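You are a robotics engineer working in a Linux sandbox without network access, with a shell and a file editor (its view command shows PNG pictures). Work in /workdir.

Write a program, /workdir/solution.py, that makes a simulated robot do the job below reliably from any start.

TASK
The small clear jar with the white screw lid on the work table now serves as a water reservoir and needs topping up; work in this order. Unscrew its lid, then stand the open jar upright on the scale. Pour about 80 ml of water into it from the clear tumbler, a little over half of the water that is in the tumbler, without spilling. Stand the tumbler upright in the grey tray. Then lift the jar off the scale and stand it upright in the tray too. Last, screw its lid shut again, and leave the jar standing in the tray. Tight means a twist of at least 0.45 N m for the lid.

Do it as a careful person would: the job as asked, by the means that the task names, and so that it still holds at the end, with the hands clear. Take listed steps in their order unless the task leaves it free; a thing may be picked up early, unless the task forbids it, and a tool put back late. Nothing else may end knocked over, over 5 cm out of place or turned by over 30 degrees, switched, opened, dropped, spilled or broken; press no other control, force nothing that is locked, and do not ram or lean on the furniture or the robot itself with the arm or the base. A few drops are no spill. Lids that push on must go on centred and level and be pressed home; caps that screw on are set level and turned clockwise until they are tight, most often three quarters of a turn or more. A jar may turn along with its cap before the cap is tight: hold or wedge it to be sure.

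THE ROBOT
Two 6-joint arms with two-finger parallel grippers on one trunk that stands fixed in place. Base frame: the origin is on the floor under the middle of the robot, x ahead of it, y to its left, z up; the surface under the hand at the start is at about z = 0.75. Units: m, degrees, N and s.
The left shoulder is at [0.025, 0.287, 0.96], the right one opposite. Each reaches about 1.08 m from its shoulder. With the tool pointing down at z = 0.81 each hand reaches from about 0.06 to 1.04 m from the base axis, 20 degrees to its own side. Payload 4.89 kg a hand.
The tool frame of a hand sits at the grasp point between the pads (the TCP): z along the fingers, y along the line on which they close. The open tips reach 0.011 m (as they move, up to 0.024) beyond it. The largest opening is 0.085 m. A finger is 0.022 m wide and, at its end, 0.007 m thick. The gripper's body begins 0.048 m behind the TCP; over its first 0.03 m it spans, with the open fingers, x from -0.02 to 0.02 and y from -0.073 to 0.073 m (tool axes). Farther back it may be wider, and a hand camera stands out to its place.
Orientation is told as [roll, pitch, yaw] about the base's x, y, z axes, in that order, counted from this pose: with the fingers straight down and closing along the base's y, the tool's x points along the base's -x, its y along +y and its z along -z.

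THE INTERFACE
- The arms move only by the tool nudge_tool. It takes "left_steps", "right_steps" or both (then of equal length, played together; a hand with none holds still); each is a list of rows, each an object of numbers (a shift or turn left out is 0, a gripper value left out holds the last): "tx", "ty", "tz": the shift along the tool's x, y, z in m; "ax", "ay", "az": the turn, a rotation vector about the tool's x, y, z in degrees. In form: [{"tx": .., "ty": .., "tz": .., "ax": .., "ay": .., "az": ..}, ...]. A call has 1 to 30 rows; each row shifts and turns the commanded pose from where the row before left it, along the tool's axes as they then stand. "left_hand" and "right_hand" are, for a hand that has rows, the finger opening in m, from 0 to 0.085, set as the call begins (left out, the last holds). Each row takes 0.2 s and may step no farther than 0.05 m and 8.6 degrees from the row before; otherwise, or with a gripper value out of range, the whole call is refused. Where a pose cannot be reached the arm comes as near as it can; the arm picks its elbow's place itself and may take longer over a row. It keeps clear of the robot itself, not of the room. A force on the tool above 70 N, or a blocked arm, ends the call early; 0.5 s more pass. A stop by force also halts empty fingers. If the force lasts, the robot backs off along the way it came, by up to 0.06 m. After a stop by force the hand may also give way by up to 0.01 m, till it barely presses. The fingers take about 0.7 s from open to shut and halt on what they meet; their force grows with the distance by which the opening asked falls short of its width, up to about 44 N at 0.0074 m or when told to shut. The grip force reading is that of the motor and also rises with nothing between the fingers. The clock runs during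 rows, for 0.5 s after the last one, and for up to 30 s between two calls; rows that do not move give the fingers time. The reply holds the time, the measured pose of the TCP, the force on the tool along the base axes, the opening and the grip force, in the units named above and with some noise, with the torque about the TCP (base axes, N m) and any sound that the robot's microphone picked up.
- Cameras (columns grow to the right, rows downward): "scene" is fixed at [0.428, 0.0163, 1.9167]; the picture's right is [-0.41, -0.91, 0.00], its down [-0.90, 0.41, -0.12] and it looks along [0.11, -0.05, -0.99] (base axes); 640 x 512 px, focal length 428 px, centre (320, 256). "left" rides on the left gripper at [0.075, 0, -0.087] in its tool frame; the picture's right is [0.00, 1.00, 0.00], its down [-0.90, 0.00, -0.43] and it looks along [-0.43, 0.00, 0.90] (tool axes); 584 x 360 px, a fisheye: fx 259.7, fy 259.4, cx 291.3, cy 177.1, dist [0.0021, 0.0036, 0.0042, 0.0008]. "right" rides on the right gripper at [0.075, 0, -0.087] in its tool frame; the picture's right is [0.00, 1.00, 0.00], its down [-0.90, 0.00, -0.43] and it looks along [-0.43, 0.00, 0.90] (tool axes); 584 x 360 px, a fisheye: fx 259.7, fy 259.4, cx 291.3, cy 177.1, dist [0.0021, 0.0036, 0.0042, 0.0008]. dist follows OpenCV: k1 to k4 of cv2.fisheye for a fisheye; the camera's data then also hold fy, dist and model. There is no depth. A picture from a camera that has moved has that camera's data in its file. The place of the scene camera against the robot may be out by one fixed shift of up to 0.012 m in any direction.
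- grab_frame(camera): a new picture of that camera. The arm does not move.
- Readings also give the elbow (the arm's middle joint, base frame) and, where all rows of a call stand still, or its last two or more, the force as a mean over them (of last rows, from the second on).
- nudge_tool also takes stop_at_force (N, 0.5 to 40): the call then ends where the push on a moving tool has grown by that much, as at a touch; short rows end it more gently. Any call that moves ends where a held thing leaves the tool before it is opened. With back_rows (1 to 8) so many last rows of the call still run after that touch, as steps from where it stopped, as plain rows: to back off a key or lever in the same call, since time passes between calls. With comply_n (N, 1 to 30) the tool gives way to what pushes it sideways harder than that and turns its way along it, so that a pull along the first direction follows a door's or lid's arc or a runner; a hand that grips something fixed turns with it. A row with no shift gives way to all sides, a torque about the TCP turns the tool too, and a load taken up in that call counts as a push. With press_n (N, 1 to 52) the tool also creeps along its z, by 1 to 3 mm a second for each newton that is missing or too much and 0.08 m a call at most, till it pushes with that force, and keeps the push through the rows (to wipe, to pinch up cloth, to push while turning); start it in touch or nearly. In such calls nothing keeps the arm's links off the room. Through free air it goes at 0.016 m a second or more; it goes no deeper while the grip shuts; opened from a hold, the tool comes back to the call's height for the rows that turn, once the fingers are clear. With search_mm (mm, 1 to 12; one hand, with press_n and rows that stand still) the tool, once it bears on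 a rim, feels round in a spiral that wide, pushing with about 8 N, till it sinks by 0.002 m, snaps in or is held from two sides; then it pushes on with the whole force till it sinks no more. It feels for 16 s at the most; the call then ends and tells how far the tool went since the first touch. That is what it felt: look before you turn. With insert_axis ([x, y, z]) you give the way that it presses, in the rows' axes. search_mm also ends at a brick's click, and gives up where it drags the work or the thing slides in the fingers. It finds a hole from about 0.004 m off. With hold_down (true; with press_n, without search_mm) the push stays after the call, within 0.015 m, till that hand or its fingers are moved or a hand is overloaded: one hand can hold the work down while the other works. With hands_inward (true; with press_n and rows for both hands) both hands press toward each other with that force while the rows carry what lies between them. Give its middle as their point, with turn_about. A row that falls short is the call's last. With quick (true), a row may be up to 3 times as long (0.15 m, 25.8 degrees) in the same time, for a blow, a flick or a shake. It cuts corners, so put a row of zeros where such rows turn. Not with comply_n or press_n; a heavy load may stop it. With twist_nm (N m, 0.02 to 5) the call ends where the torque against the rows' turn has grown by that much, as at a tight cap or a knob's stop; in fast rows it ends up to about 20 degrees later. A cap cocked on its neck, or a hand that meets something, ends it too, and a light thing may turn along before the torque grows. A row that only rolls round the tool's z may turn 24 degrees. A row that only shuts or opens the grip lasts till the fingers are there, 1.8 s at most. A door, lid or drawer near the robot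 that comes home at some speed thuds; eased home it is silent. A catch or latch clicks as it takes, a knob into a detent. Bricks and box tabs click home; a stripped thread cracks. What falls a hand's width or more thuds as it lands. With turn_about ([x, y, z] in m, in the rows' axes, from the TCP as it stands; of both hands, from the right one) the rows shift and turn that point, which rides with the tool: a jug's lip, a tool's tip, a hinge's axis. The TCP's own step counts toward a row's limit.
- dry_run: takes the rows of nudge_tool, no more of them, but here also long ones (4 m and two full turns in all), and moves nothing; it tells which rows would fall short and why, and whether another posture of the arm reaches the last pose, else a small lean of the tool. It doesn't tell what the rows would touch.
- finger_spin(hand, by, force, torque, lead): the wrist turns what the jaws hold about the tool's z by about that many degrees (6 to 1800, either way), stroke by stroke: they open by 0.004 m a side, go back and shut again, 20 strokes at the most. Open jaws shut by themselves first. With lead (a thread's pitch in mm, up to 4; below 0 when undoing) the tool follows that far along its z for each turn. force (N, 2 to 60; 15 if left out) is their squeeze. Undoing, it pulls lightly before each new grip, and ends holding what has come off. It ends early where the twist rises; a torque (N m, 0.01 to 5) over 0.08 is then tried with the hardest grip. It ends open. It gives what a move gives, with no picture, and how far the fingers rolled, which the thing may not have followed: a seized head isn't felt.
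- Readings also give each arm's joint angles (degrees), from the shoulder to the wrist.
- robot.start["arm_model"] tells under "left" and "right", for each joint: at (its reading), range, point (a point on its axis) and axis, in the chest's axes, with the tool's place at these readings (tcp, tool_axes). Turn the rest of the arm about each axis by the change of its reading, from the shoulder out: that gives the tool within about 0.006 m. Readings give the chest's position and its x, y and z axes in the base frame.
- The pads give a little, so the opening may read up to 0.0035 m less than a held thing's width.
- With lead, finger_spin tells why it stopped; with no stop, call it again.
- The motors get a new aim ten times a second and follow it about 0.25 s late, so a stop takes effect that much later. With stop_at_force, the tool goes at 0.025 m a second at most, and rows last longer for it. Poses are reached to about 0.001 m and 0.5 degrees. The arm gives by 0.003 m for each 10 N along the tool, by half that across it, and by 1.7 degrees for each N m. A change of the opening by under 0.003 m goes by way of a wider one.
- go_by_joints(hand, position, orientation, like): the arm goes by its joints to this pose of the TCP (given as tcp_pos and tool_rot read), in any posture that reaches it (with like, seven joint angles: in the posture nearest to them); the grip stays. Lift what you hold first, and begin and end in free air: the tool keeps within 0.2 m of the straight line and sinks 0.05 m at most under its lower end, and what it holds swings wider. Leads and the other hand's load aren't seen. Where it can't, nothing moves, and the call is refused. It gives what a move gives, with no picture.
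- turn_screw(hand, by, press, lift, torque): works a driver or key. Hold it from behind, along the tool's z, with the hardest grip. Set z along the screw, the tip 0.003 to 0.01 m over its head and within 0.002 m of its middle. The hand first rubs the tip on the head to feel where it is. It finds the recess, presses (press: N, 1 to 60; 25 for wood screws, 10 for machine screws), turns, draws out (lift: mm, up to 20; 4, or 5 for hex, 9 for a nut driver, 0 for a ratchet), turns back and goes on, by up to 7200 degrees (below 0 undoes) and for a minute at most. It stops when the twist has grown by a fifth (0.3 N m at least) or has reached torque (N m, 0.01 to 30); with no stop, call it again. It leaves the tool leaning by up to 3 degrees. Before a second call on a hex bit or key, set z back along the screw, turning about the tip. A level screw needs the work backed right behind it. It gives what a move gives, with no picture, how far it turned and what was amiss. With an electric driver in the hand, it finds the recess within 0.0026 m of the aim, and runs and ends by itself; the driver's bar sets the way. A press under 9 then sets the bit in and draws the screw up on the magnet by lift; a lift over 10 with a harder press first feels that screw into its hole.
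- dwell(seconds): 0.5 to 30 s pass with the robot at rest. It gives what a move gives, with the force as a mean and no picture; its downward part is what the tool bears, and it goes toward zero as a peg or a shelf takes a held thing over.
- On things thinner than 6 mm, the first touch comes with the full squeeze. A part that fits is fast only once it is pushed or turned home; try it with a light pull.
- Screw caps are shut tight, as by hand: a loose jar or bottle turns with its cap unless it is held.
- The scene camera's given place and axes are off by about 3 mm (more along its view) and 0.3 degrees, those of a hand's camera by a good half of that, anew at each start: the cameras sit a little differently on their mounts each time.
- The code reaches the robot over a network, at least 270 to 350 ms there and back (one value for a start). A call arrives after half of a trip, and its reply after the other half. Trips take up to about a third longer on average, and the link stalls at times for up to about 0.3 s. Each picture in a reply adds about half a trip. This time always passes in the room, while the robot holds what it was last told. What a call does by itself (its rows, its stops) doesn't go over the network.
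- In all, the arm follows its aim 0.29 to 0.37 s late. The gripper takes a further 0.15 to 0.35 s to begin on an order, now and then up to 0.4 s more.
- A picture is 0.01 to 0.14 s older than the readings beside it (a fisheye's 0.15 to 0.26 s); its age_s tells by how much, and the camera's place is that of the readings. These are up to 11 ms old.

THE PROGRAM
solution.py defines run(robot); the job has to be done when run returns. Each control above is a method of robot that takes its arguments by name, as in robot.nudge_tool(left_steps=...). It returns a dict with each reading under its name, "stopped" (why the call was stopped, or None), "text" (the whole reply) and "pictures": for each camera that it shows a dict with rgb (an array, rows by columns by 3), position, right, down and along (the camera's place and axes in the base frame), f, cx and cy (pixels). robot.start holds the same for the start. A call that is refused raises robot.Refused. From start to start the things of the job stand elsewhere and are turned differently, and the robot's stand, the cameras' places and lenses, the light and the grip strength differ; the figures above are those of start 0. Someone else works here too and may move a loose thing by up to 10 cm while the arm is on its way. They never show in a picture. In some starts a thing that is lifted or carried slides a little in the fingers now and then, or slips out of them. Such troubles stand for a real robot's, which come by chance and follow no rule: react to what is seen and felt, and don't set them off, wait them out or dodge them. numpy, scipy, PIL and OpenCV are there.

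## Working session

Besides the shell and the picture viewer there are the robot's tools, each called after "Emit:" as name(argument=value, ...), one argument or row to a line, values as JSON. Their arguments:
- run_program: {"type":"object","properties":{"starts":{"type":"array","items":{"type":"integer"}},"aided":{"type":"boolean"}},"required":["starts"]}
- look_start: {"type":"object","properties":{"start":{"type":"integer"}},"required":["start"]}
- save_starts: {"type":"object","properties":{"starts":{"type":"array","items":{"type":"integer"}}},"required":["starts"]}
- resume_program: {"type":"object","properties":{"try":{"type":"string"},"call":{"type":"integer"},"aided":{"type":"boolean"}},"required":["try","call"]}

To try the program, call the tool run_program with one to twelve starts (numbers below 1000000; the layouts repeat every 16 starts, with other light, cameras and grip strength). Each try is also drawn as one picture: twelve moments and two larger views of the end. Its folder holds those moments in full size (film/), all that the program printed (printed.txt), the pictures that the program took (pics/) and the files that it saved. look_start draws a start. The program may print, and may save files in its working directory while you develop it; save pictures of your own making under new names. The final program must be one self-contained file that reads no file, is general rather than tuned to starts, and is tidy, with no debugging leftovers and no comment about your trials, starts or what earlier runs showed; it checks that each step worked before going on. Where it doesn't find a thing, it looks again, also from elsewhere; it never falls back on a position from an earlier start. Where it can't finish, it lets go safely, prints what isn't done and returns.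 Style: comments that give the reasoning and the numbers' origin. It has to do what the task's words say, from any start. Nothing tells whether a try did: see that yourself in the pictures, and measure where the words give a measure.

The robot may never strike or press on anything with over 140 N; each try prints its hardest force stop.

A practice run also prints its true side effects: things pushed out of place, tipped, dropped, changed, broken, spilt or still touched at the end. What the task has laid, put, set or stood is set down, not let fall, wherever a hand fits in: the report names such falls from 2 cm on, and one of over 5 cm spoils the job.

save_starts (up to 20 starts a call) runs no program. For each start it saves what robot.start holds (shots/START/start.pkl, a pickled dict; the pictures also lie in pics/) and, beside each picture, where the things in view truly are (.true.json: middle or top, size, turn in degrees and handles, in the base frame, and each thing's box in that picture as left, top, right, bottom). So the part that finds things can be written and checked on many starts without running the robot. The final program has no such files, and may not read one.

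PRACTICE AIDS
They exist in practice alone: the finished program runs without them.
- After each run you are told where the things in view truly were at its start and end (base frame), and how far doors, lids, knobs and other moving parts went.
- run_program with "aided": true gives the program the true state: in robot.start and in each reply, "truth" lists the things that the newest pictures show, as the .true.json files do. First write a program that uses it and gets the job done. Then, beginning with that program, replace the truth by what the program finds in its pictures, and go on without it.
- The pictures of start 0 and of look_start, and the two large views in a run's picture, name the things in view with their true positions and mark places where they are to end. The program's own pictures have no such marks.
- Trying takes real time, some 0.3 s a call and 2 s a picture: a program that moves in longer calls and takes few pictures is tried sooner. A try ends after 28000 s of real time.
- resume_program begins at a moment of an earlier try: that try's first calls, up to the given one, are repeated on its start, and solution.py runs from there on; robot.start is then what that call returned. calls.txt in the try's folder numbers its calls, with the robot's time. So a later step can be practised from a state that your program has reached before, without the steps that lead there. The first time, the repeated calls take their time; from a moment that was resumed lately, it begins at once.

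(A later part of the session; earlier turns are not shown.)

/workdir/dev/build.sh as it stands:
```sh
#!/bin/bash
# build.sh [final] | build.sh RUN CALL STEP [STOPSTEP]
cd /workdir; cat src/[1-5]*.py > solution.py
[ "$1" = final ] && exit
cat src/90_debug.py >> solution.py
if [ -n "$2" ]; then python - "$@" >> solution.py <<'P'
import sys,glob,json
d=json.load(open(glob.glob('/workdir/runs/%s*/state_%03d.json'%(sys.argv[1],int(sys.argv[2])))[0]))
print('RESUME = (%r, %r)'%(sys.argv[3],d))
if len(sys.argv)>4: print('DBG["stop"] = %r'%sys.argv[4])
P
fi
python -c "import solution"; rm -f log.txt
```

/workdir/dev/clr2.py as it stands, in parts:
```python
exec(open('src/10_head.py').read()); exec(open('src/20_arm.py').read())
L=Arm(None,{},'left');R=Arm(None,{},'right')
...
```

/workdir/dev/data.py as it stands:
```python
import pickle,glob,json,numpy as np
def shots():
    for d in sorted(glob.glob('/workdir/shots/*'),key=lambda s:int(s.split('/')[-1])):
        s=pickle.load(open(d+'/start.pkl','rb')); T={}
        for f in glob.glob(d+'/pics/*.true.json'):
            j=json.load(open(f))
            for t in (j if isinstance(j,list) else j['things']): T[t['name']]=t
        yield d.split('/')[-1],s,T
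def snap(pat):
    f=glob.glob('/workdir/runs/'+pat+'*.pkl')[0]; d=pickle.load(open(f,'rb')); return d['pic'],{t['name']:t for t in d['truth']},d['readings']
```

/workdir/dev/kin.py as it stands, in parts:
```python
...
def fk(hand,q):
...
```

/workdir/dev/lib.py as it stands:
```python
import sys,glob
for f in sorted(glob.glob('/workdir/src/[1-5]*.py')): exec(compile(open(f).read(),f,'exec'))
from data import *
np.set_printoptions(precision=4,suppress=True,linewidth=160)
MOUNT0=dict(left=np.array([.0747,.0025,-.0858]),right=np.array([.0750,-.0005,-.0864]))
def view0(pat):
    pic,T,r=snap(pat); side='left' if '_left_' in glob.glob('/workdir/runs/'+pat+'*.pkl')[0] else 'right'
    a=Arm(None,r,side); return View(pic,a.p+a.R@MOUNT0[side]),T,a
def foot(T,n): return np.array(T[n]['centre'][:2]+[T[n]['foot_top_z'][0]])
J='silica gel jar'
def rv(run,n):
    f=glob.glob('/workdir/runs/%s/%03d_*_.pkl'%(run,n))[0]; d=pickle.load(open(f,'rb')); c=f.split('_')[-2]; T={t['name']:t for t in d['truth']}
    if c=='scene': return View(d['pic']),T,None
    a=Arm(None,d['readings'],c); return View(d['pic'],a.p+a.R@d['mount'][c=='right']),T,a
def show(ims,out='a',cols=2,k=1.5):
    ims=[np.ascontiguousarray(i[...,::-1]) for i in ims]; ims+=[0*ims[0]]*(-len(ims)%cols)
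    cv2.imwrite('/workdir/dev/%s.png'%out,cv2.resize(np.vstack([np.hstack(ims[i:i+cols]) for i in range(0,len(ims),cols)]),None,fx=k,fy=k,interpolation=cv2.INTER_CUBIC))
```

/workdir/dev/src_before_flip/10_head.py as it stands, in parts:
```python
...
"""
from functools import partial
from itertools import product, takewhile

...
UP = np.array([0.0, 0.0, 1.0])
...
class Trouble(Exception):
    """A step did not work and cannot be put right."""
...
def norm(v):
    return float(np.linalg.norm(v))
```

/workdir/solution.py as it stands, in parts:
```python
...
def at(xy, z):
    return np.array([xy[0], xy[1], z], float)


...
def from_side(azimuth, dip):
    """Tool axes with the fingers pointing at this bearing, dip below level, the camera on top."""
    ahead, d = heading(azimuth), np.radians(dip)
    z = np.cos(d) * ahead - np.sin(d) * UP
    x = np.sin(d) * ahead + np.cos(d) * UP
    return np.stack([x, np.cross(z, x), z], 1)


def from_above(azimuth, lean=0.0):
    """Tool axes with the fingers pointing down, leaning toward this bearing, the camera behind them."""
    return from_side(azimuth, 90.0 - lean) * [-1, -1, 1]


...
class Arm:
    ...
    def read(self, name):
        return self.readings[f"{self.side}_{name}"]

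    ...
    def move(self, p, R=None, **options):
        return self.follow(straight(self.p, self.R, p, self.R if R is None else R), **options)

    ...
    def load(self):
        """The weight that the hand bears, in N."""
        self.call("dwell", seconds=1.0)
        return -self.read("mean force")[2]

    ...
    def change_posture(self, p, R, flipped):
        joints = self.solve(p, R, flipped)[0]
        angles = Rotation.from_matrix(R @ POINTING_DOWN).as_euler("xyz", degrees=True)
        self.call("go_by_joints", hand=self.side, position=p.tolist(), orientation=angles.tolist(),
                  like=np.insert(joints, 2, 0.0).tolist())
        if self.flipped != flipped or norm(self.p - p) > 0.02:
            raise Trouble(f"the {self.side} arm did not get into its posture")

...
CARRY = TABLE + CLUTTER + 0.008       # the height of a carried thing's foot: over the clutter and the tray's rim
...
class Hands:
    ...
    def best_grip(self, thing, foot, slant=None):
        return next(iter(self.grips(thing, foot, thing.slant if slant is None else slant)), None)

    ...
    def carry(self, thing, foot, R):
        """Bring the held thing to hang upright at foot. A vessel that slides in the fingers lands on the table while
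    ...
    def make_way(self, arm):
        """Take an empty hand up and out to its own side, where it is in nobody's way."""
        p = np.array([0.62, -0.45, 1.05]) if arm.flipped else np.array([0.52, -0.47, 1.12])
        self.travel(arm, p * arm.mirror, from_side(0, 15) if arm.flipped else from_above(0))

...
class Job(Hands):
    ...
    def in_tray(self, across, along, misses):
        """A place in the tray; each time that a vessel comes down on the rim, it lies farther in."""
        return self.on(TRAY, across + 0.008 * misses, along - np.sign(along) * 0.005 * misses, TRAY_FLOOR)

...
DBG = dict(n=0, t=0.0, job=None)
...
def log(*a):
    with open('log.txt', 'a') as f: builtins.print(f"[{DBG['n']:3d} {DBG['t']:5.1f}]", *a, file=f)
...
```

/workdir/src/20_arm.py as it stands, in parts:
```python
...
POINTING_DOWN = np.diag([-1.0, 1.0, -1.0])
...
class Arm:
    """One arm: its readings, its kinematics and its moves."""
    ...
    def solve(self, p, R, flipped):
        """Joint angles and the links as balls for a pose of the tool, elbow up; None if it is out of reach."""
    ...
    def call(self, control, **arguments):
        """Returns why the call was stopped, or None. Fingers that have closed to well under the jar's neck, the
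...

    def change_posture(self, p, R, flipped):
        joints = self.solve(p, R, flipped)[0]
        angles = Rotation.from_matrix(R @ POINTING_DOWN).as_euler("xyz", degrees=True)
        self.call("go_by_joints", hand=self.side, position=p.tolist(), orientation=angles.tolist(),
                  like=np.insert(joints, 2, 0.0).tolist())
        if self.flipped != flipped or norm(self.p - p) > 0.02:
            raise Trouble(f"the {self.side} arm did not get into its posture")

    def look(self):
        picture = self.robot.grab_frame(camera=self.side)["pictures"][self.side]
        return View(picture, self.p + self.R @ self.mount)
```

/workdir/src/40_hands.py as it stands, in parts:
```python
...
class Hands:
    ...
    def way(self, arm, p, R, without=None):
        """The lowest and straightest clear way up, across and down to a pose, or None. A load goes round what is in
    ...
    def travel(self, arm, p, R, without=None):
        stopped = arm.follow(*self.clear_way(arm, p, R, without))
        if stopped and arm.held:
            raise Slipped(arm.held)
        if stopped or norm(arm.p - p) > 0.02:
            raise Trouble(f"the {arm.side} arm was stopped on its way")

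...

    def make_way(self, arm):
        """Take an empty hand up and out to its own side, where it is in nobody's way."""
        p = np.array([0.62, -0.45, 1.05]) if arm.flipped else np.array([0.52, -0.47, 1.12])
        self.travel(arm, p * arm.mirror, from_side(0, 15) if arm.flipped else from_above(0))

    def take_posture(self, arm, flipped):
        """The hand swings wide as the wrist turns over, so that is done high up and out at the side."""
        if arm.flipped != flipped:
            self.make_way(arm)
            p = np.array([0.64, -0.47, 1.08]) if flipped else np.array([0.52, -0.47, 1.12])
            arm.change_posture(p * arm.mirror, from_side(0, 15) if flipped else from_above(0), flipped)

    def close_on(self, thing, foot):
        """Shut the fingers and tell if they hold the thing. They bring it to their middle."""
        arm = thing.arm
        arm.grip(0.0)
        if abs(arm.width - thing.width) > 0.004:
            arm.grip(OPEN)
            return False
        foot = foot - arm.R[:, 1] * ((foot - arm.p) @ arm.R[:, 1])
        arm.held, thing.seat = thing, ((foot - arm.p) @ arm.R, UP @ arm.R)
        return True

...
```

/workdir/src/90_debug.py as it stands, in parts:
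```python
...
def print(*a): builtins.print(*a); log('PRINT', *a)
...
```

```bash
cd /workdir; grep -h "L 0 " runs/03[57]*/log.txt | cut -c1-100 | head -30; grep -B1 -h "L 0 " runs/037*/log.txt | cut -c1-100 | head -20; tail -4 runs/037_start61002/calls.txt; cat runs/037_start61002/printed.txt; ls runs/037_start61002; grep -h "dwell {" runs/03[57]*/log.txt | python -c "
import sys,numpy as np
A=[]
for l in sys.stdin:
    d=eval(l[l.index('{'):])
    for k in('left','right'):
        f=d[k+'_mean force']
        if f[2]<-1: A.append(f)
A=np.array(A); h=np.hypot(A[:,0],A[:,1]); print(len(A),np.sort(h)[::-1][:12],np.median(h))"
```

```text
[ 66 170.6]   L 0  p [0.6405, 0.47, 1.0803] w 0.0851 F [0.2, -0.5, -0.2] Tz 0.0  
[119 320.5]   L 0  p [0.52, 0.4698, 1.1204] w 0.0853 F [-0.4, 0.4, 0.0] Tz -0.01  
[ 39 111.0]   L 0  p [0.6397, 0.4699, 1.0799] w 0.0854 F [-0.1, -0.8, -0.8] Tz 0.02  
[ 94 263.5]   L 0  p [0.5198, 0.4697, 1.1205] w 0.0852 F [-0.5, -0.3, -0.6] Tz -0.01  
[ 40 124.6]   L 0  p [0.6402, 0.47, 1.08] w 0.0848 F [0.1, -1.0, 0.2] Tz -0.02  
[ 88 261.2]   L 0  p [0.5203, 0.4697, 1.1205] w 0.0853 F [-0.2, 0.5, 0.0] Tz -0.04  
[ 35 108.5]   L 0  p [0.64, 0.4694, 1.0796] w 0.0848 F [0.1, 1.0, 0.2] Tz 0.0  
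[ 99 291.2]   L 0  p [0.5205, 0.4699, 1.1202] w 0.0853 F [-0.4, -0.7, 1.3] Tz -0.02  
[ 51 130.9]   L 0  p [0.6397, 0.4696, 1.0796] w 0.0854 F [0.1, 0.5, -0.1] Tz 0.01  
[ 35 105.2]   L 0  p [0.6402, 0.4697, 1.08] w 0.0854 F [0.3, 0.1, -0.1] Tz -0.02  
[ 83 240.3]   L 0  p [0.5207, 0.47, 1.1204] w 0.0852 F [-0.7, -0.2, 0.6] Tz 0.02  
[ 32 100.8]   L 0  p [0.6401, 0.4695, 1.0798] w 0.0848 F [0.3, -0.4, -0.8] Tz 0.03  
[ 96 275.2]   L 0  p [0.5201, 0.4698, 1.1207] w 0.0852 F [-0.3, -0.4, -0.4] Tz 0.01  
[ 35 106.3]   L 0  p [0.6403, 0.4704, 1.0799] w 0.0852 F [0.2, 0.3, 1.2] Tz -0.01  
[ 52 151.0]   L 0  p [0.64, 0.4699, 1.0794] w 0.0854 F [1.2, -0.2, 0.0] Tz -0.01  
[110 300.4]   L 0  p [0.52, 0.4696, 1.1201] w 0.0848 F [0.1, -0.2, -0.6] Tz -0.01  
[ 53 150.0]   L 0  p [0.6401, 0.4703, 1.0799] w 0.0854 F [-0.1, -0.2, 0.7] Tz 0.04  
[ 99 286.9]   L 0  p [0.5202, 0.4697, 1.1204] w 0.0848 F [-1.1, -0.3, 0.1] Tz -0.01  
[ 37 117.1]   L 0  p [0.6403, 0.4706, 1.0797] w 0.0849 F [1.0, 0.6, 0.4] Tz -0.02  
[ 84 253.7]   L 0  p [0.5205, 0.4702, 1.1196] w 0.0853 F [0.4, -0.4, 0.5] Tz -0.02  
[ 33 102.6]   L 0  p [0.6404, 0.4702, 1.0798] w 0.0853 F [0.1, -0.2, 0.0] Tz -0.02  
[ 79 234.9]   L 0  p [0.52, 0.4699, 1.1198] w 0.0853 F [-1.1, 0.1, -0.5] Tz 0.03  
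[ 37 121.9]   L 0  p [0.6402, 0.4701, 1.0797] w 0.0851 F [-0.5, 1.1, 0.1] Tz -0.02  
[ 85 272.7]   L 0  p [0.5197, 0.47, 1.1202] w 0.0851 F [-0.1, 0.0, -0.2] Tz -0.03  
[ 45 140.3]   L 0  p [0.6398, 0.4702, 1.08] w 0.0848 F [0.0, 0.0, 1.2] Tz 0.0  
[ 91 278.7]   L 0  p [0.5198, 0.4697, 1.1206] w 0.085 F [0.6, -0.5, 0.6] Tz -0.03  
[ 55 152.5]   L 0  p [0.6401, 0.4704, 1.0804] w 0.0852 F [0.0, -0.5, 0.3] Tz 0.05  
[115 314.3]   L 0  p [0.5203, 0.4705, 1.1202] w 0.0852 F [-0.6, -0.1, -0.6] Tz -0.01  
[ 57 160.8]   L 0  p [0.6399, 0.4702, 1.0803] w 0.0849 F [-0.2, 0.4, 0.9] Tz 0.0  
[104 292.9]   L 0  p [0.5203, 0.4704, 1.1204] w 0.0852 F [-0.3, 0.2, -1.0] Tz 0.02  
[ 34 101.1]   L 13  p [0.5215, 0.4704, 1.1195] w 0.0854 F [-0.1, 0.6, 0.4] Tz -0.03  
[ 35 105.2]   L 0  p [0.6402, 0.4697, 1.08] w 0.0854 F [0.3, 0.1, -0.1] Tz -0.02  
--
[ 82 236.1]   L 3  p [0.6209, 0.4492, 1.0496] w 0.0852 F [-0.5, 0.1, 0.6] Tz 0.0  
[ 83 240.3]   L 0  p [0.5207, 0.47, 1.1204] w 0.0852 F [-0.7, -0.2, 0.6] Tz 0.02  
--
[ 31  96.8]   L 12  p [0.5185, 0.4684, 1.1202] w 0.0848 F [0.4, 0.1, 0.2] Tz -0.02  
[ 32 100.8]   L 0  p [0.6401, 0.4695, 1.0798] w 0.0848 F [0.3, -0.4, -0.8] Tz 0.03  
--
[ 95 271.1]   L 3  p [0.6199, 0.4498, 1.0496] w 0.0852 F [-0.2, 0.1, -0.5] Tz 0.02  
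[ 96 275.2]   L 0  p [0.5201, 0.4698, 1.1207] w 0.0852 F [-0.3, -0.4, -0.4] Tz 0.01  
--
[ 34 102.2]   L 12  p [0.5185, 0.4684, 1.1191] w 0.0852 F [0.3, -0.3, 0.2] Tz 0.01  
[ 35 106.3]   L 0  p [0.6403, 0.4704, 1.0799] w 0.0852 F [0.2, 0.3, 1.2] Tz -0.01  
--
[ 51 146.8]   L 12  p [0.5215, 0.4688, 1.12] w 0.0854 F [0.7, 1.0, 0.3] Tz -0.01  
[ 52 151.0]   L 0  p [0.64, 0.4699, 1.0794] w 0.0854 F [1.2, -0.2, 0.0] Tz -0.01  
--
[109 296.1]   L 3  p [0.6201, 0.4504, 1.0508] w 0.0848 F [0.0, 0.4, 0.2] Tz 0.0  
[110 300.4]   L 0  p [0.52, 0.4696, 1.1201] w 0.0848 F [0.1, -0.2, -0.6] Tz -0.01  
78 228.8 s grab_frame
79 233.9 s nudge_tool
80 234.2 s grab_frame
81 237.8 s nudge_tool
Poured 80 ml of 80.
Stopped: it found no way there; nothing moved. Not done: stand the jar in the tray, screw the lid shut, leave the jar in the tray.
005_right_.pkl
007_right_.pkl
009_right_.pkl
013_right_.pkl
027_scene_.pkl
033_left_.pkl
044_right_.pkl
047_left_.pkl
049_left_.pkl
051_left_.pkl
054_scene_.pkl
060_right_.pkl
061_right_.pkl
062_left_.pkl
065_right_.pkl
067_scene_.pkl
072_left_.pkl
078_left_.pkl
080_scene_.pkl
calls.txt
film
film.png
log.txt
pics
printed.txt
solution.py
state_000.json
state_033.json
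state_044.json
state_066.json
state_080.json
146 [1.07354553 0.35128336 0.3354102  0.33301652 0.32062439 0.31906112
 0.31780497 0.31400637 0.30675723 0.30610456 0.30594117 0.28301943] 0.14317821063276354
```

```bash
cd /workdir; bash dev/build.sh 037_start61002 80 jar_to_tray jar_to_tray; cat >> solution.py <<'E'
def exp(s):
    L = s.left
    s.make_way(L)
    def go(p, R, fl):
        t = DBG['t']
        try: L.change_posture(np.array(p), R, fl); log('GO ok', p, fl, round(DBG['t'] - t, 1)); return True
        except s.robot.Refused as e: log('GO refused', p, fl, e); return False
    log(L.read('joint angles'))
    for k in range(4):
        if go([.52, .47, 1.12], from_above(0), False): break
    for p in ([.52, .47, 1.12], [.52, .47, 1.07], [.56, .47, 1.12], [.52, .52, 1.12], [.52, .42, 1.12], [.48, .47, 1.12]):
        if not L.flipped:
            s.make_way(L); go([.64, .47, 1.08], from_side(0, 15), True)
        s.make_way(L); log(L.read('joint angles'))
        go(p, from_above(0), False); log(L.read('joint angles'))
DBG['pre'] = 'exp(s)'
E
```

```text
(no output)
```

Emit:
resume_program(
  try="037_start61002",
  call=80,
  aided=true,
)

```text
start 61002: the program ran to its end; ended at 309 s after 26 calls; force stops 0; side effects: none; picture: runs/038_start61002/film.png
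truly, at the start (base frame, m): silica gel jar middle [0.593, -0.053, 0.809], turned 173.0 degrees; kitchen scale pan top [0.778, 0.01, 0.768], turned -90.0 degrees; tumbler middle [0.411, 0.053, 0.796], turned -67.0 degrees; print tray top [0.985, 0.13, 0.753], turned -90.0 degrees; lid middle [0.593, -0.053, 0.864], turned 173.0 degrees; hex key middle [0.75, 0.21, 0.752], turned -10.0 degrees; printed gear middle [0.69, -0.232, 0.759], turned -56.0 degrees; kitchen scale tare button middle [0.674, -0.045, 0.769], slid to -0.0 (shut 0.0, open 0.002); printed gear middle [0.71, -0.18, 0.759], turned -90.0 degrees; printed gear middle [0.738, -0.225, 0.759], turned -73.0 degrees
truly, at the end (base frame, m): silica gel jar middle [0.776, 0.01, 0.827], turned 176.0 degrees; kitchen scale pan top [0.778, 0.01, 0.768], turned -90.0 degrees; tumbler middle [0.968, 0.203, 0.8], turned -61.0 degrees; print tray top [0.985, 0.13, 0.753], turned -90.0 degrees; kitchen scale tare button middle [0.674, -0.045, 0.769], slid to -0.0 (shut 0.0, open 0.002); kitchen scale middle [0.76, 0.01, 0.759], turned -90.0 degrees; printed gear middle [0.71, -0.18, 0.759], turned -90.0 degrees; printed gear middle [0.69, -0.232, 0.759], turned -56.0 degrees; printed gear middle [0.738, -0.225, 0.759], turned -73.0 degrees; hex key middle [0.75, 0.21, 0.752], turned -10.0 degrees; lid middle [0.48, 0.2, 0.757], turned 92.0 degrees; printed block middle [0.885, -0.19, 0.761], turned -86.0 degrees; pliers middle [0.738, -0.457, 0.758], turned -20.0 degrees
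truly, parts that move: kitchen scale tare button slides from 0 (shut) to 2 (open) mm: -0 at the start, -0 to -0 on the way, -0 at the end
Stopped: asked to stop. Not done: stand the jar in the tray, screw the lid shut, leave the jar in the tray.
```

```bash
cd /workdir; cut -c1-150 runs/038_start61002/log.txt
```

```text
[ 80   0.0] ===== jar_to_tray
[ 81 233.0]   L 3  p [0.6208, 0.4497, 1.0498] w 0.0852 F [-0.2, 1.1, -0.8] Tz 0.0  
[ 81 233.0] [-29.3, -2.7, 0.0, 119.4, 9.3, -61.7, -8.7]
[ 82 237.1]   L 0  p [0.5201, 0.4699, 1.1203] w 0.0852 F [0.3, 0.6, -0.1] Tz 0.0  
[ 82 237.1] GO ok [0.52, 0.47, 1.12] False 4.1
[ 83 238.8]   L 3  p [0.5204, 0.4706, 1.12] w 0.0852 F [-0.1, 0.1, 0.7] Tz -0.04  
[ 84 242.9]   L 0  p [0.6398, 0.4697, 1.0798] w 0.0852 F [0.0, -0.7, -0.8] Tz 0.01  
[ 84 242.9] GO ok [0.64, 0.47, 1.08] True 4.1
[ 85 244.8]   L 4  p [0.6203, 0.4506, 1.0502] w 0.0852 F [-0.6, -0.6, 0.1] Tz 0.03  
[ 85 244.8] [-29.5, -2.9, 0.0, 119.6, 9.8, -61.5, -8.2]
[ 86 248.9]   L 0  p [0.5202, 0.47, 1.1198] w 0.0852 F [0.1, -0.3, 0.3] Tz 0.0  
[ 86 248.9] GO ok [0.52, 0.47, 1.12] False 4.1
[ 86 248.9] [-23.1, -6.5, 0.0, 99.5, 92.9, 89.9, -23.2]
[ 87 250.6]   L 3  p [0.5193, 0.4693, 1.1208] w 0.0852 F [0.5, -0.4, -0.5] Tz 0.01  
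[ 88 254.7]   L 0  p [0.6403, 0.4701, 1.0801] w 0.0852 F [0.5, -0.5, -0.5] Tz -0.02  
[ 88 254.7] GO ok [0.64, 0.47, 1.08] True 4.1
[ 89 256.5]   L 4  p [0.6195, 0.4493, 1.0496] w 0.0852 F [0.1, 0.3, -0.4] Tz -0.01  
[ 89 256.5] [-29.4, -3.0, 0.0, 119.8, 9.8, -61.7, -8.4]
[ 90 260.7]   L 0  p [0.5199, 0.4701, 1.0705] w 0.0852 F [0.2, 0.1, -0.2] Tz -0.03  
[ 90 260.7] GO ok [0.52, 0.47, 1.07] False 4.2
[ 90 260.7] [-23.1, -5.9, 0.0, 106.2, 100.5, 89.9, -23.1]
[ 91 262.6]   L 4  p [0.5183, 0.4698, 1.1189] w 0.0852 F [-0.4, -0.1, 0.0] Tz 0.0  
[ 92 266.7]   L 0  p [0.64, 0.47, 1.0801] w 0.0852 F [0.1, -0.2, 0.0] Tz 0.0  
[ 92 266.7] GO ok [0.64, 0.47, 1.08] True 4.1
[ 93 268.5]   L 4  p [0.6202, 0.4492, 1.05] w 0.0852 F [0.0, -0.8, 0.5] Tz -0.01  
[ 93 268.5] [-28.9, -3.0, 0.0, 119.6, 9.4, -62.6, -8.3]
[ 94 272.7]   L 0  p [0.5603, 0.4698, 1.1204] w 0.0852 F [0.3, -0.1, -0.2] Tz 0.0  
[ 94 272.7] GO ok [0.56, 0.47, 1.12] False 4.2
[ 94 272.7] [-21.2, -1.0, 0.0, 94.3, 93.4, 89.9, -21.1]
[ 95 274.6]   L 4  p [0.519, 0.4703, 1.119] w 0.0852 F [-1.0, -0.3, 0.4] Tz -0.01  
[ 96 278.7]   L 0  p [0.6402, 0.4699, 1.0803] w 0.0852 F [-1.0, -0.9, 0.9] Tz 0.01  
[ 96 278.7] GO ok [0.64, 0.47, 1.08] True 4.1
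[ 97 280.6]   L 4  p [0.6194, 0.4504, 1.0492] w 0.0852 F [0.4, 0.3, -0.1] Tz 0.01  
[ 97 280.6] [-29.5, -3.0, 0.0, 119.8, 9.7, -61.5, -8.3]
[ 98 284.7]   L 0  p [0.5203, 0.5203, 1.1198] w 0.0852 F [-0.4, 0.8, -0.1] Tz -0.02  
[ 98 284.7] GO ok [0.52, 0.52, 1.12] False 4.1
[ 98 284.7] [-28.9, -5.5, 0.0, 98.6, 93.2, 89.8, -28.9]
[ 99 286.6]   L 4  p [0.5199, 0.4702, 1.12] w 0.0852 F [0.5, 0.6, 0.2] Tz -0.02  
[100 290.7]   L 0  p [0.64, 0.4697, 1.0799] w 0.0852 F [-0.3, 0.0, 0.9] Tz 0.02  
[100 290.7] GO ok [0.64, 0.47, 1.08] True 4.1
[101 292.6]   L 4  p [0.6196, 0.4504, 1.0507] w 0.0852 F [-0.3, -0.4, 0.2] Tz 0.01  
[101 292.6] [-29.4, -3.1, 0.0, 119.8, 9.8, -61.9, -8.1]
[102 296.7]   L 0  p [0.52, 0.42, 1.12] w 0.0852 F [0.2, 0.3, 0.7] Tz -0.01  
[102 296.7] GO ok [0.52, 0.42, 1.12] False 4.1
[102 296.7] [-17.0, -6.9, 0.0, 99.8, 92.9, 90.0, -16.7]
[103 298.5]   L 4  p [0.5193, 0.47, 1.1201] w 0.0852 F [0.3, -0.2, 0.0] Tz -0.02  
[104 302.7]   L 0  p [0.6403, 0.4698, 1.0795] w 0.0852 F [0.1, 0.0, -0.9] Tz 0.0  
[104 302.7] GO ok [0.64, 0.47, 1.08] True 4.2
[105 304.5]   L 4  p [0.619, 0.4503, 1.0496] w 0.0852 F [-0.1, 0.7, 0.3] Tz 0.0  
[105 304.5] [-29.4, -3.1, 0.0, 119.9, 9.8, -61.7, -8.3]
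[106 308.7]   L 0  p [0.4804, 0.4698, 1.12] w 0.0852 F [0.7, 0.3, -1.3] Tz -0.01  
[106 308.7] GO ok [0.48, 0.47, 1.12] False 4.2
[106 308.7] [-25.4, -12.4, 0.0, 104.3, 92.1, 89.7, -25.4]
[106 308.7] PRE done
[106 308.7] PRINT Stopped: asked to stop. Not done: stand the jar in the tray, screw the lid shut, leave the jar in the tray.
[106 308.7] end
```

```bash
cd /workdir/dev; cat > t13.py <<'E'
from lib import *
n,st,T=next(iter(shots()))
M=st['arm_model']['left']; 
print({k:(v if k!='joints' else len(v)) for k,v in M.items()} if isinstance(M,dict) else M)
E
python t13.py | cut -c1-1500; cat kin.py | head -40
```

```text
{'at': [14.83, 5.36, 0.0, 88.71, 94.09, 89.99, 14.84], 'range': [[-170.0, 170.0], [-95.0, 112.0], [0.0, 0.0], [2.0, 164.0], [-66.0, 273.0], [-170.0, 170.0], [-175.0, 175.0]], 'point': [[0.06, 0.42, 0.0], [0.0247, 0.2866, 0.0], [0.0247, 0.2866, 0.0], [0.0966, 0.4031, 0.4231], [0.4746, 0.303, 0.3953], [0.4421, 0.1802, 0.3953], [0.5388, 0.1546, 0.2954]], 'axis': [[0.0, 0.0, -1.0], [0.2559, 0.9667, 0.0], [0.0, 0.0, 0.0], [0.2559, 0.9667, 0.0], [-0.2559, -0.9667, 0.0], [0.9667, -0.2559, 0.0003], [-0.0003, 0.0003, 1.0]], 'slides': [False, False, False, False, False, False, False], 'tcp': [0.5388, 0.1546, 0.1533], 'tool_axes': [[-1.0, -0.0002, -0.0003], [-0.0002, 1.0, -0.0003], [0.0003, -0.0003, -1.0]]}
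import numpy as np
from scipy.spatial.transform import Rotation as Rot
R0=np.diag([-1.,1.,-1.])
A2,A3,D4,D5,D6=0.425,0.392,0.134,0.1,0.242
LIM=np.array([[-170,170],[-95,112],[2,164],[-66,273],[-170,170],[-175,175]],float)
def rpy2R(r): return Rot.from_euler('xyz',r,degrees=True).as_matrix()@R0
def R2rpy(R): return Rot.from_matrix(R@R0).as_euler('xyz',degrees=True)
def tool(az,e,up=True):
    """tool pointing at azimuth az, e deg below level; camera on top (up) or underneath"""
    a,e=np.radians([az,e]); z=np.array([np.cos(e)*np.cos(a),np.cos(e)*np.sin(a),-np.sin(e)])
    x=np.array([np.sin(e)*np.cos(a),np.sin(e)*np.sin(a),np.cos(e)])*(1 if up else -1)
    return np.stack([x,np.cross(z,x),z],1)
BASE=np.array([0.06,-0.42,0.96])
def fk(hand,q):
    M=np.array([1,1 if hand=='right' else -1,1.])
    q1,q2,q4,q5,q6,q7=np.radians(q)
    u=np.array([np.cos(q1),np.sin(q1),0]);n=np.array([-np.sin(q1),np.cos(q1),0]);Z=np.array([0,0,1.])
    el=BASE+A2*(np.sin(q2)*u+np.cos(q2)*Z)
    w1=el+A3*(np.sin(q2+q4)*u+np.cos(q2+q4)*Z)
    ph=q2+q4-q5; d=np.cos(ph)*u-np.sin(ph)*Z; dn=-np.sin(ph)*u-np.cos(ph)*Z
    w2=w1+D4*n; w3=w2+D5*d
    z=np.cos(q6)*n+np.sin(q6)*dn
    x=-d*np.cos(q7)+np.cross(z,-d)*np.sin(q7)
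    p=w3+D6*z
    x,z=x*M,z*M
    return p*M,np.stack([x,np.cross(z,x),z],1),dict(sh=BASE*M,el=el*M,w1=w1*M,w2=w2*M,w3=w3*M,n=n*M,d=d*M)
def ik(hand,p,R,flip):
    M=np.array([1,1 if hand=='right' else -1,1.])
    x,z=R[:,0]*M,R[:,2]*M
    w=p*M-D6*z-BASE; r=np.hypot(w[0],w[1])
    if r<D4+1e-3: return None
    q1=np.arctan2(w[1],w[0])-np.arcsin(D4/r)
    u=np.array([np.cos(q1),np.sin(q1),0]);n=np.array([-np.sin(q1),np.cos(q1),0]);Z=np.array([0,0,1.])
    s=-1 if flip else 1
    q6=s*np.arccos(np.clip(z@n,-1,1))
    ph=np.arctan2(-s*(z@u),-s*z[2]); d=np.cos(ph)*u-np.sin(ph)*Z
    v=w-D5*d; a,b=v@u,v[2]
    c=(a*a+b*b-A2*A2-A3*A3)/(2*A2*A3)
    if abs(c)>1: return None
    q4=np.arccos(c); q2=np.arctan2(a,b)-np.arctan2(A3*np.sin(q4),A2+A3*np.cos(q4))
```

```bash
cd /workdir/dev; cat > t13.py <<'E'
from kin import *
import lib
A=lib.Arm(None,{},'left')
def test(pa,Ra,pb,Rb):
    qa=A.solve(np.array(pa),Ra,True)[0]; qb=A.solve(np.array(pb),Rb,False)[0]
    P=np.array([fk('left',qa+s*(qb-qa))[0] for s in np.linspace(0,1,41)])
    a,b=P[0],P[-1]; t=np.clip((P-a)@(b-a)/((b-a)@(b-a)),0,1); d=np.linalg.norm(P-a-t[:,None]*(b-a),axis=1)
    print(pa,pb,qa.round(),qb.round(),'dev %.3f sink %.3f'%(d.max(),min(a[2],b[2])-P[:,2].min()))
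test([.62,.45,1.05],lib.from_side(0,15),[.52,.47,1.12],lib.from_above(0))
test([.64,.47,1.08],lib.from_side(0,15),[.52,.47,1.12],lib.from_above(0))
for az in (-20,-40,-55):
  for lean in (0,30,50):
    test([.62,.42,1.05],lib.from_side(az,15),[.52,.42,1.12],lib.from_above(0,lean))
E
python t13.py
```

```text
[0.62, 0.45, 1.05] [0.52, 0.47, 1.12] [-29.  -3. 120.  10. -62.  -8.] [-23.  -7. 100.  93.  90. -23.] dev 0.228 sink 0.000
[0.64, 0.47, 1.08] [0.52, 0.47, 1.12] [-31.  -1. 113.   5. -60.  -9.] [-23.  -7. 100.  93.  90. -23.] dev 0.225 sink 0.000
[0.62, 0.42, 1.05] [0.52, 0.42, 1.12] [-36.   3. 115.   2. -37. -21.] [-17.  -7. 100.  93.  90. -17.] dev 0.172 sink 0.000
[0.62, 0.42, 1.05] [0.52, 0.42, 1.12] [-36.   3. 115.   2. -37. -21.] [-23. -23. 123. 128.  79. -20.] dev 0.162 sink 0.000
[0.62, 0.42, 1.05] [0.52, 0.42, 1.12] [-36.   3. 115.   2. -37. -21.] [-29. -28. 138. 156.  68. -20.] dev 0.144 sink 0.000
[0.62, 0.42, 1.05] [0.52, 0.42, 1.12] [-41.  18. 102. -28. -18. -57.] [-17.  -7. 100.  93.  90. -17.] dev 0.146 sink 0.000
[0.62, 0.42, 1.05] [0.52, 0.42, 1.12] [-41.  18. 102. -28. -18. -57.] [-23. -23. 123. 128.  79. -20.] dev 0.142 sink 0.000
[0.62, 0.42, 1.05] [0.52, 0.42, 1.12] [-41.  18. 102. -28. -18. -57.] [-29. -28. 138. 156.  68. -20.] dev 0.129 sink 0.012
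[0.62, 0.42, 1.05] [0.52, 0.42, 1.12] [ -41.   33.   95.  -73.  -16. -112.] [-17.  -7. 100.  93.  90. -17.] dev 0.160 sink 0.000
[0.62, 0.42, 1.05] [0.52, 0.42, 1.12] [ -41.   33.   95.  -73.  -16. -112.] [-23. -23. 123. 128.  79. -20.] dev 0.161 sink 0.009
[0.62, 0.42, 1.05] [0.52, 0.42, 1.12] [ -41.   33.   95.  -73.  -16. -112.] [-29. -28. 138. 156.  68. -20.] dev 0.153 sink 0.034
```

```bash
cd /workdir; python - <<'E'
def sub(f,a,b):
    s=open(f).read(); assert s.count(a)==1,(f,a,s.count(a)); open(f,'w').write(s.replace(a,b))
s=open('src/20_arm.py').read()
a=s.index('    def change_posture'); b=s.index('    def look(self)')
s=s[:a]+'''    def rest(self, flipped):
        """A pose high up and out at the arm's own side. With the level hand turned in by 20 degrees, the tool swings
        0.18 wide between the two postures, of the 0.2 that go_by_joints allows."""
        if flipped:
            return np.array([0.62, -0.45, 1.05]) * self.mirror, from_side(20 * self.mirror[1], 15)
        return np.array([0.52, -0.47, 1.12]) * self.mirror, from_above(0)

    def change_posture(self):
        """Go from the one rest to the other. If the robot finds no way there, ask for a place a little higher."""
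        flipped = not self.flipped
        rest, R = self.rest(flipped)
        angles = Rotation.from_matrix(R @ POINTING_DOWN).as_euler("xyz", degrees=True)
        for p in (rest + 0.02 * k * UP for k in range(4)):
            with suppress(self.robot.Refused):
                self.call("go_by_joints", hand=self.side, position=p.tolist(), orientation=angles.tolist(),
                          like=np.insert(self.solve(p, R, flipped)[0], 2, 0.0).tolist())
            if self.flipped == flipped and norm(self.p - p) < 0.02:
                return
        raise Trouble(f"the {self.side} arm did not get into its posture")

'''+s[b:]
open('src/20_arm.py','w').write(s)
sub('src/10_head.py','from functools import partial\n','from contextlib import suppress\nfrom functools import partial\n')
s=open('src/40_hands.py').read()
a=s.index('    def make_way'); b=s.index('    def close_on')
s=s[:a]+'''    def make_way(self, arm):
        """Take an empty hand to where it is in nobody's way."""
        self.travel(arm, *arm.rest(arm.flipped))

    def take_posture(self, arm, flipped):
        if arm.flipped != flipped:
            self.make_way(arm)
            arm.change_posture()

'''+s[b:]
open('src/40_hands.py','w').write(s)
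E
cd dev; cat >> t13.py <<'E'
print()
for y in (.45,):
  for az in (-15,-20,-25): test([.62,y,1.05],lib.from_side(az,15),[.52,.47,1.12],lib.from_above(0))
E
python t13.py | tail -3; grep ===== ../runs/037_start61000/log.txt; bash c.sh 037_start61000 62 95
```

```text
[0.62, 0.45, 1.05] [0.52, 0.47, 1.12] [-38.   2. 116.   4. -40. -19.] [-23.  -7. 100.  93.  90. -23.] dev 0.188 sink 0.000
[0.62, 0.45, 1.05] [0.52, 0.47, 1.12] [-40.   4. 113.  -0. -33. -24.] [-23.  -7. 100.  93.  90. -23.] dev 0.178 sink 0.000
[0.62, 0.45, 1.05] [0.52, 0.47, 1.12] [-41.   8. 111.  -6. -28. -31.] [-23.  -7. 100.  93.  90. -23.] dev 0.169 sink 0.000
[  0   0.0] ===== survey
[  0   0.0] ===== open_jar
[ 33  96.4] ===== jar_to_scale
[ 44 133.8] ===== pour
[ 67 197.2] ===== tumbler_to_tray
[ 81 232.7] ===== jar_to_tray
[100 286.6] ===== shut_jar
[129 360.3] ===== leave_jar
[ 62 178.0] search_held (0.36, 'foot', [0.7168, 0.2484, 0.7888], 'shift', [0.0017, -0.0012, -0.0001], 'lean', [-0.5, 0.6]) 
[ 63 186.1]   L 18  p [0.7208, 0.1729, 0.9149] w 0.0757 F [0.2, -0.5, -4.1] Tz -0.01  
[ 64 187.5]   L 2  p [0.72, 0.1713, 0.9164] w 0.0757 F [-0.3, 0.1, -3.8] Tz -0.02  
[ 65 191.1]   L 13  p [0.7198, 0.1707, 0.9152] w 0.0749 F [0.0, 0.3, -3.1] Tz -0.04  
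[ 66 191.1] weigh 259 
[ 66 191.1] PRINT Poured 75 ml of 80.
[ 67 197.2]   L 21  p [0.7126, 0.2524, 0.8401] w 0.0749 F [0.1, 0.7, -3.3] Tz -0.01  
[ 67 197.2] ===== tumbler_to_tray
[ 68 197.2] check_scene ([[0.9586, 0.1736, -10.95], [0.7094, 0.1111, 0.15]], [(0.35, [0.7303, 0.1013]), (0.35, [0.7304, 0.1013]), (0.38, [0.4427, 0.1513]), (0.38, [0.4427
[ 69 201.2] dwell {'left_contact_force': [0.3, 0.3, -3.5], 'left_mean force': [-0.02, 0.2, -3.53], 'right_contact_force': [-0.5, 0.1, -0.5], 'right_mean force': [-0.18, 0
[ 70 212.3]   L 19 {'stop_at_force': 2} p [0.9496, 0.2478, 0.8394] w 0.0749 F [0.3, -0.3, -2.5] Tz -0.03  
[ 71 214.1] dwell {'left_contact_force': [0.0, -0.1, -3.3], 'left_mean force': [-0.1, -0.26, -3.39], 'right_contact_force': [0.5, -0.1, -0.5], 'right_mean force': [-0.13,
[ 72 214.1] sight_tray [0.9535, 0.1846, -10.5562] 
[ 73 216.8]   L 4  p [0.9436, 0.261, 0.8417] w 0.0749 F [1.6, -0.4, -4.3] Tz 0.01  
[ 74 218.2]   L 2  p [0.9424, 0.259, 0.8401] w 0.0749 F [0.0, -0.2, -3.8] Tz -0.01  
[ 75 221.2]   L 10 {'stop_at_force': 5} p [0.943, 0.2587, 0.8102] w 0.0749 F [-0.4, -1.1, -3.7] Tz -0.01  
[ 76 223.4]   L 22 {'stop_at_force': 3.0} p [0.9433, 0.259, 0.8067] w 0.0749 F [0.2, 0.9, -2.6] Tz -0.03 STOP row 7 : force
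[ 77 225.0]   L 1 {'left_hand': 0.085} p [0.9433, 0.2591, 0.8068] w 0.0852 F [0.6, 0.6, -0.1] Tz 0.0  
[ 78 227.4]   L 7  p [0.8729, 0.262, 0.8217] w 0.0852 F [0.6, 0.6, -0.7] Tz -0.03  
[ 79 227.4] sight ('tumbler', True, [0.9492, 0.2583, 0.754], [(0.22, [0.9492, 0.2583]), (0.22, [0.9493, 0.2583])]) 
[ 79 227.4] sight_tray [0.9546, 0.1839, -11.0062] 
[ 80 232.7]   L 13  p [0.6182, 0.4518, 1.0495] w 0.0852 F [0.1, 0.0, 1.0] Tz 0.02  
[ 81 232.7] check_scene ([[0.9546, 0.1839, -11.0062], [0.7094, 0.1111, 0.15]], [(0.31, [0.9525, 0.2507]), (0.31, [0.9525, 0.2503]), (0.37, [0.4428, 0.1518]), (0.37, [0.44
[ 81 232.7] ===== jar_to_tray
[ 82 236.1]   L 3  p [0.6209, 0.4492, 1.0496] w 0.0852 F [-0.5, 0.1, 0.6] Tz 0.0  
[ 83 240.3]   L 0  p [0.5207, 0.47, 1.1204] w 0.0852 F [-0.7, -0.2, 0.6] Tz 0.02  
[ 83 240.3] choose_grip ('jar', 1, -150) 
[ 84 243.5]   R 9  p [0.6627, 0.0727, 0.9458] w 0.0851 F [-0.1, 0.1, -0.6] Tz 0.02  
[ 85 243.5] sight ('jar', True, [0.7273, 0.1108, 0.768], [(0.39, [0.7273, 0.1108]), (0.39, [0.7273, 0.1108])]) 
[ 86 246.8]   R 5  p [0.6615, 0.0728, 0.8615] w 0.0851 F [-0.5, -0.4, -1.2] Tz -0.01  
[ 87 246.8] sight ('jar', True, [0.728, 0.1111, 0.768], [(0.41, [0.728, 0.1111]), (0.41, [0.728, 0.1111])]) 
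[ 88 250.8]   R 9  p [0.7232, 0.108, 0.845] w 0.0851 F [-0.9, -0.2, -0.1] Tz 0.0  
[ 89 250.8] sight ('jar', True, [0.7273, 0.1105, 0.768], [(0.34, [0.7273, 0.1105]), (0.34, [0.7274, 0.1105])]) 
[ 90 253.5]   R 2  p [0.7222, 0.1075, 0.8464] w 0.0851 F [-0.3, -0.1, 0.8] Tz -0.01  
[ 91 255.9]   R 1 {'right_hand': 0.0} p [0.7221, 0.1075, 0.8462] w 0.0692 F [0.5, -0.6, -0.6] Tz -0.03  
[ 92 265.7]   R 4  p [0.7223, 0.1073, 0.8666] w 0.0692 F [-0.1, 1.0, -2.6] Tz 0.01  
[ 93 267.5] dwell {'left_contact_force': [-0.2, 0.1, 0.6], 'left_mean force': [-0.26, -0.16, 0.08], 'right_contact_force': [0.4, -0.4, -1.6], 'right_mean force': [-0.11, 
[ 94 276.3]   R 13 {'stop_at_force': 2} p [0.9112, 0.1505, 0.867] w 0.0692 F [1.0, -0.3, -2.1] Tz 0.03  
[ 95 278.2] dwell {'left_contact_force': [0.6, 0.3, 0.4], 'left_mean force': [-0.15, -0.17, -0.1], 'right_contact_force': [0.5, 0.2, -1.5], 'right_mean force': [0.17, -0.
```

```bash
cd /workdir; bash dev/build.sh 037_start61000 67 tumbler_to_tray tumbler_to_tray; cat >> solution.py <<'E'
def exp(s):
    L = s.left; p0 = L.p
    for f in (0.5, 0.7, 1.0):
        for k in range(2):
            for target in (p0 + [-0.12, 0.05, 0], p0):
                r = L.move(target, step=0.02, stop_at_force=f); log('FREE', f, r and r[:40])
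    where = s.in_tray(-0.02, 0.072, 0); R = s.best_grip(s.tumbler, where)
    s.carry(s.tumbler, at(s.in_tray(-0.16, 0.072, 0), CARRY), R)
    L.move(L.p - 0.014 * UP); L.load()
    for f in (0.5, 0.7, 1.0):
        p1 = L.p
        r = L.move(L.p + [0.05, 0, 0], step=0.02, stop_at_force=f); log('PUSH', f, r and r[:40], L.p - p1); L.load()
        L.move(L.p - [0.02, 0, 0]); L.load()
    L.move(p1 + [-0.03, 0, 0.02]); s.carry(s.tumbler, at((.5, .25), CARRY), R)
DBG['pre'] = 'exp(s)'
E
```

```text
(no output)
```

Emit:
resume_program(
  try="037_start61000",
  call=67,
  aided=true,
)

```text
start 61000: the program ran to its end; ended at 332 s after 36 calls; force stops 0; side effects: none; picture: runs/039_start61000/film.png
truly, at the start (base frame, m): silica gel jar middle [0.488, -0.085, 0.809], turned 107.0 degrees; kitchen scale pan top [0.728, 0.11, 0.768], turned -90.0 degrees; tumbler middle [0.522, 0.282, 0.796], turned -100.0 degrees; print tray top [0.953, 0.183, 0.753], turned 79.0 degrees; lid middle [0.488, -0.085, 0.864], turned 107.0 degrees; printed gear middle [0.64, -0.132, 0.759], turned -56.0 degrees; printed gear middle [0.66, -0.08, 0.759], turned -90.0 degrees; printed gear middle [0.688, -0.125, 0.759], turned -73.0 degrees; hex key middle [0.7, 0.31, 0.752], turned -10.0 degrees; pliers middle [0.688, -0.357, 0.758], turned -20.0 degrees; kitchen scale middle [0.71, 0.11, 0.759], turned -90.0 degrees; kitchen scale tare button middle [0.624, 0.055, 0.769], slid to -0.0 (shut 0.0, open 0.002)
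truly, at the end (base frame, m): silica gel jar middle [0.728, 0.111, 0.827], turned 105.0 degrees; kitchen scale pan top [0.728, 0.11, 0.768], turned -90.0 degrees; tumbler middle [0.503, 0.25, 0.796], turned -132.0 degrees; print tray top [0.982, 0.176, 0.753], turned 71.0 degrees; kitchen scale tare button middle [0.624, 0.055, 0.769], slid to -0.0 (shut 0.0, open 0.002); lid middle [0.441, 0.16, 0.757], turned 23.0 degrees; kitchen scale middle [0.71, 0.11, 0.759], turned -90.0 degrees; printed gear middle [0.66, -0.08, 0.759], turned -90.0 degrees; printed gear middle [0.64, -0.132, 0.759], turned -56.0 degrees; printed gear middle [0.688, -0.125, 0.759], turned -73.0 degrees; hex key middle [0.7, 0.31, 0.752], turned -10.0 degrees; printed block middle [0.835, -0.09, 0.761], turned -86.0 degrees
truly, parts that move: kitchen scale tare button slides from 0 (shut) to 2 (open) mm: -0 at the start, -0 to -0 on the way, -0 at the end
Stopped: asked to stop. Not done: stand the tumbler in the tray, stand the jar in the tray, screw the lid shut, leave the jar in the tray.
```

```bash
cd /workdir; sed "s/'left_contact_force': \[[^]]*\], //; s/'right_contact.*//" runs/039_start61000/log.txt | cut -c1-150
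```

```text
[ 67   0.0] ===== tumbler_to_tray
[ 68 199.4]   L 9 {'stop_at_force': 0.5} p [0.592, 0.3006, 0.8415] w 0.0748 F [1.2, 0.2, -4.2] Tz 0.0  
[ 68 199.4] FREE 0.5 None
[ 69 205.6]   L 9 {'stop_at_force': 0.5} p [0.7112, 0.2512, 0.8421] w 0.0748 F [0.3, -0.2, -4.6] Tz 0.02  
[ 69 205.6] FREE 0.5 None
[ 70 211.8]   L 9 {'stop_at_force': 0.5} p [0.5914, 0.3006, 0.8411] w 0.0748 F [-0.4, -0.3, -3.1] Tz 0.02  
[ 70 211.8] FREE 0.5 None
[ 71 218.0]   L 9 {'stop_at_force': 0.5} p [0.711, 0.2508, 0.8422] w 0.0748 F [0.6, 1.0, -3.4] Tz 0.02  
[ 71 218.0] FREE 0.5 None
[ 72 224.1]   L 9 {'stop_at_force': 0.7} p [0.5923, 0.3003, 0.8419] w 0.0748 F [-0.1, 0.1, -3.0] Tz 0.01  
[ 72 224.1] FREE 0.7 None
[ 73 230.3]   L 9 {'stop_at_force': 0.7} p [0.711, 0.2513, 0.8419] w 0.0748 F [-1.0, -0.8, -3.5] Tz 0.01  
[ 73 230.3] FREE 0.7 None
[ 74 236.4]   L 9 {'stop_at_force': 0.7} p [0.5922, 0.3001, 0.8414] w 0.0748 F [-0.8, 0.8, -3.4] Tz -0.03  
[ 74 236.4] FREE 0.7 None
[ 75 242.6]   L 9 {'stop_at_force': 0.7} p [0.7108, 0.2514, 0.8427] w 0.0748 F [-0.3, -0.7, -3.3] Tz 0.02  
[ 75 242.6] FREE 0.7 None
[ 76 248.8]   L 9 {'stop_at_force': 1.0} p [0.5917, 0.3011, 0.8405] w 0.0748 F [-0.5, 0.5, -3.8] Tz -0.02  
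[ 76 248.8] FREE 1.0 None
[ 77 255.0]   L 9 {'stop_at_force': 1.0} p [0.7119, 0.2506, 0.8421] w 0.0748 F [-0.4, -0.3, -2.5] Tz 0.0  
[ 77 255.0] FREE 1.0 None
[ 78 261.2]   L 9 {'stop_at_force': 1.0} p [0.5907, 0.3008, 0.8413] w 0.0748 F [0.4, -0.6, -2.9] Tz -0.01  
[ 78 261.2] FREE 1.0 None
[ 79 267.5]   L 9 {'stop_at_force': 1.0} p [0.7123, 0.2513, 0.8428] w 0.0748 F [-0.6, 0.5, -3.3] Tz 0.0  
[ 79 267.5] FREE 1.0 None
[ 80 269.7] dwell {'left_mean force': [-0.28, 0.0, -3.7], 
[ 81 275.5]   L 13 {'stop_at_force': 2} p [0.811, 0.2748, 0.839] w 0.0748 F [0.1, 0.7, -1.9] Tz 0.01  
[ 82 277.3] dwell {'left_mean force': [-0.05, 0.13, -3.24], 
[ 83 278.9]   L 3  p [0.8115, 0.2752, 0.8253] w 0.0748 F [0.7, 0.5, -3.5] Tz 0.03  
[ 84 280.8] dwell {'left_mean force': [0.2, 0.1, -3.13], 
[ 85 283.4]   L 5 {'stop_at_force': 0.5} p [0.8433, 0.275, 0.8253] w 0.0748 F [0.1, 0.3, -3.2] Tz 0.01 STOP stopped in row 4 (left hand): the force on
[ 85 283.4] PUSH 0.5 stopped in row 4 (left hand): the force  [ 0.0317 -0.0001 -0.0001]
[ 86 285.2] dwell {'left_mean force': [0.08, 0.24, -3.45], 
[ 87 286.8]   L 3  p [0.8228, 0.2746, 0.8256] w 0.0748 F [-0.9, 0.4, -3.8] Tz -0.02  
[ 88 288.6] dwell {'left_mean force': [0.09, -0.26, -3.17], 
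[ 89 291.0]   L 5 {'stop_at_force': 0.7} p [0.8508, 0.276, 0.8257] w 0.0748 F [0.3, 0.0, -3.0] Tz -0.03 STOP stopped in row 4 (left hand): the force o
[ 89 291.0] PUSH 0.7 stopped in row 4 (left hand): the force  [0.028  0.0014 0.0004]
[ 90 292.9] dwell {'left_mean force': [0.13, -0.07, -3.41], 
[ 91 294.5]   L 3  p [0.8312, 0.2742, 0.8254] w 0.0748 F [0.7, 0.3, -3.8] Tz -0.01  
[ 92 296.3] dwell {'left_mean force': [-0.08, 0.0, -3.33], 
[ 93 299.3]   L 5 {'stop_at_force': 1.0} p [0.8807, 0.2753, 0.8238] w 0.0748 F [-1.0, -0.1, -3.6] Tz 0.02  
[ 93 299.3] PUSH 1.0 None [ 0.0495  0.001  -0.0015]
[ 94 301.1] dwell {'left_mean force': [-0.24, 0.33, -3.36], 
[ 95 302.7]   L 3  p [0.8609, 0.2752, 0.8251] w 0.0748 F [-0.4, 0.1, -4.1] Tz -0.01  
[ 96 304.6] dwell {'left_mean force': [-0.01, -0.11, -3.49], 
[ 97 306.4]   L 4  p [0.8009, 0.2725, 0.8434] w 0.0748 F [0.1, -0.4, -3.4] Tz -0.03  
[ 98 308.3] dwell {'left_mean force': [0.14, 0.14, -3.39], 
[ 99 322.4]   L 22 {'stop_at_force': 2} p [0.4969, 0.2514, 0.8409] w 0.0748 F [0.1, 0.3, -3.0] Tz -0.02  
[100 324.2] dwell {'left_mean force': [0.14, 0.25, -3.22], 
[100 324.2] PRE done
[100 324.2] PRINT Stopped: asked to stop. Not done: stand the tumbler in the tray, stand the jar in the tray, screw the lid shut, leave the jar in the
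[101 328.2]   L 17 {'stop_at_force': 3.0} p [0.4962, 0.2513, 0.8043] w 0.0748 F [0.8, -0.4, -3.8] Tz 0.03 STOP stopped in row 16 (left hand): the forc
[102 329.8]   L 1 {'left_hand': 0.085} p [0.4963, 0.2514, 0.8047] w 0.0852 F [0.6, -0.2, 0.3] Tz -0.01  
[103 332.2]   L 7  p [0.4267, 0.254, 0.8192] w 0.0852 F [-0.2, 0.4, 0.5] Tz 0.0  
[103 332.2] end
```

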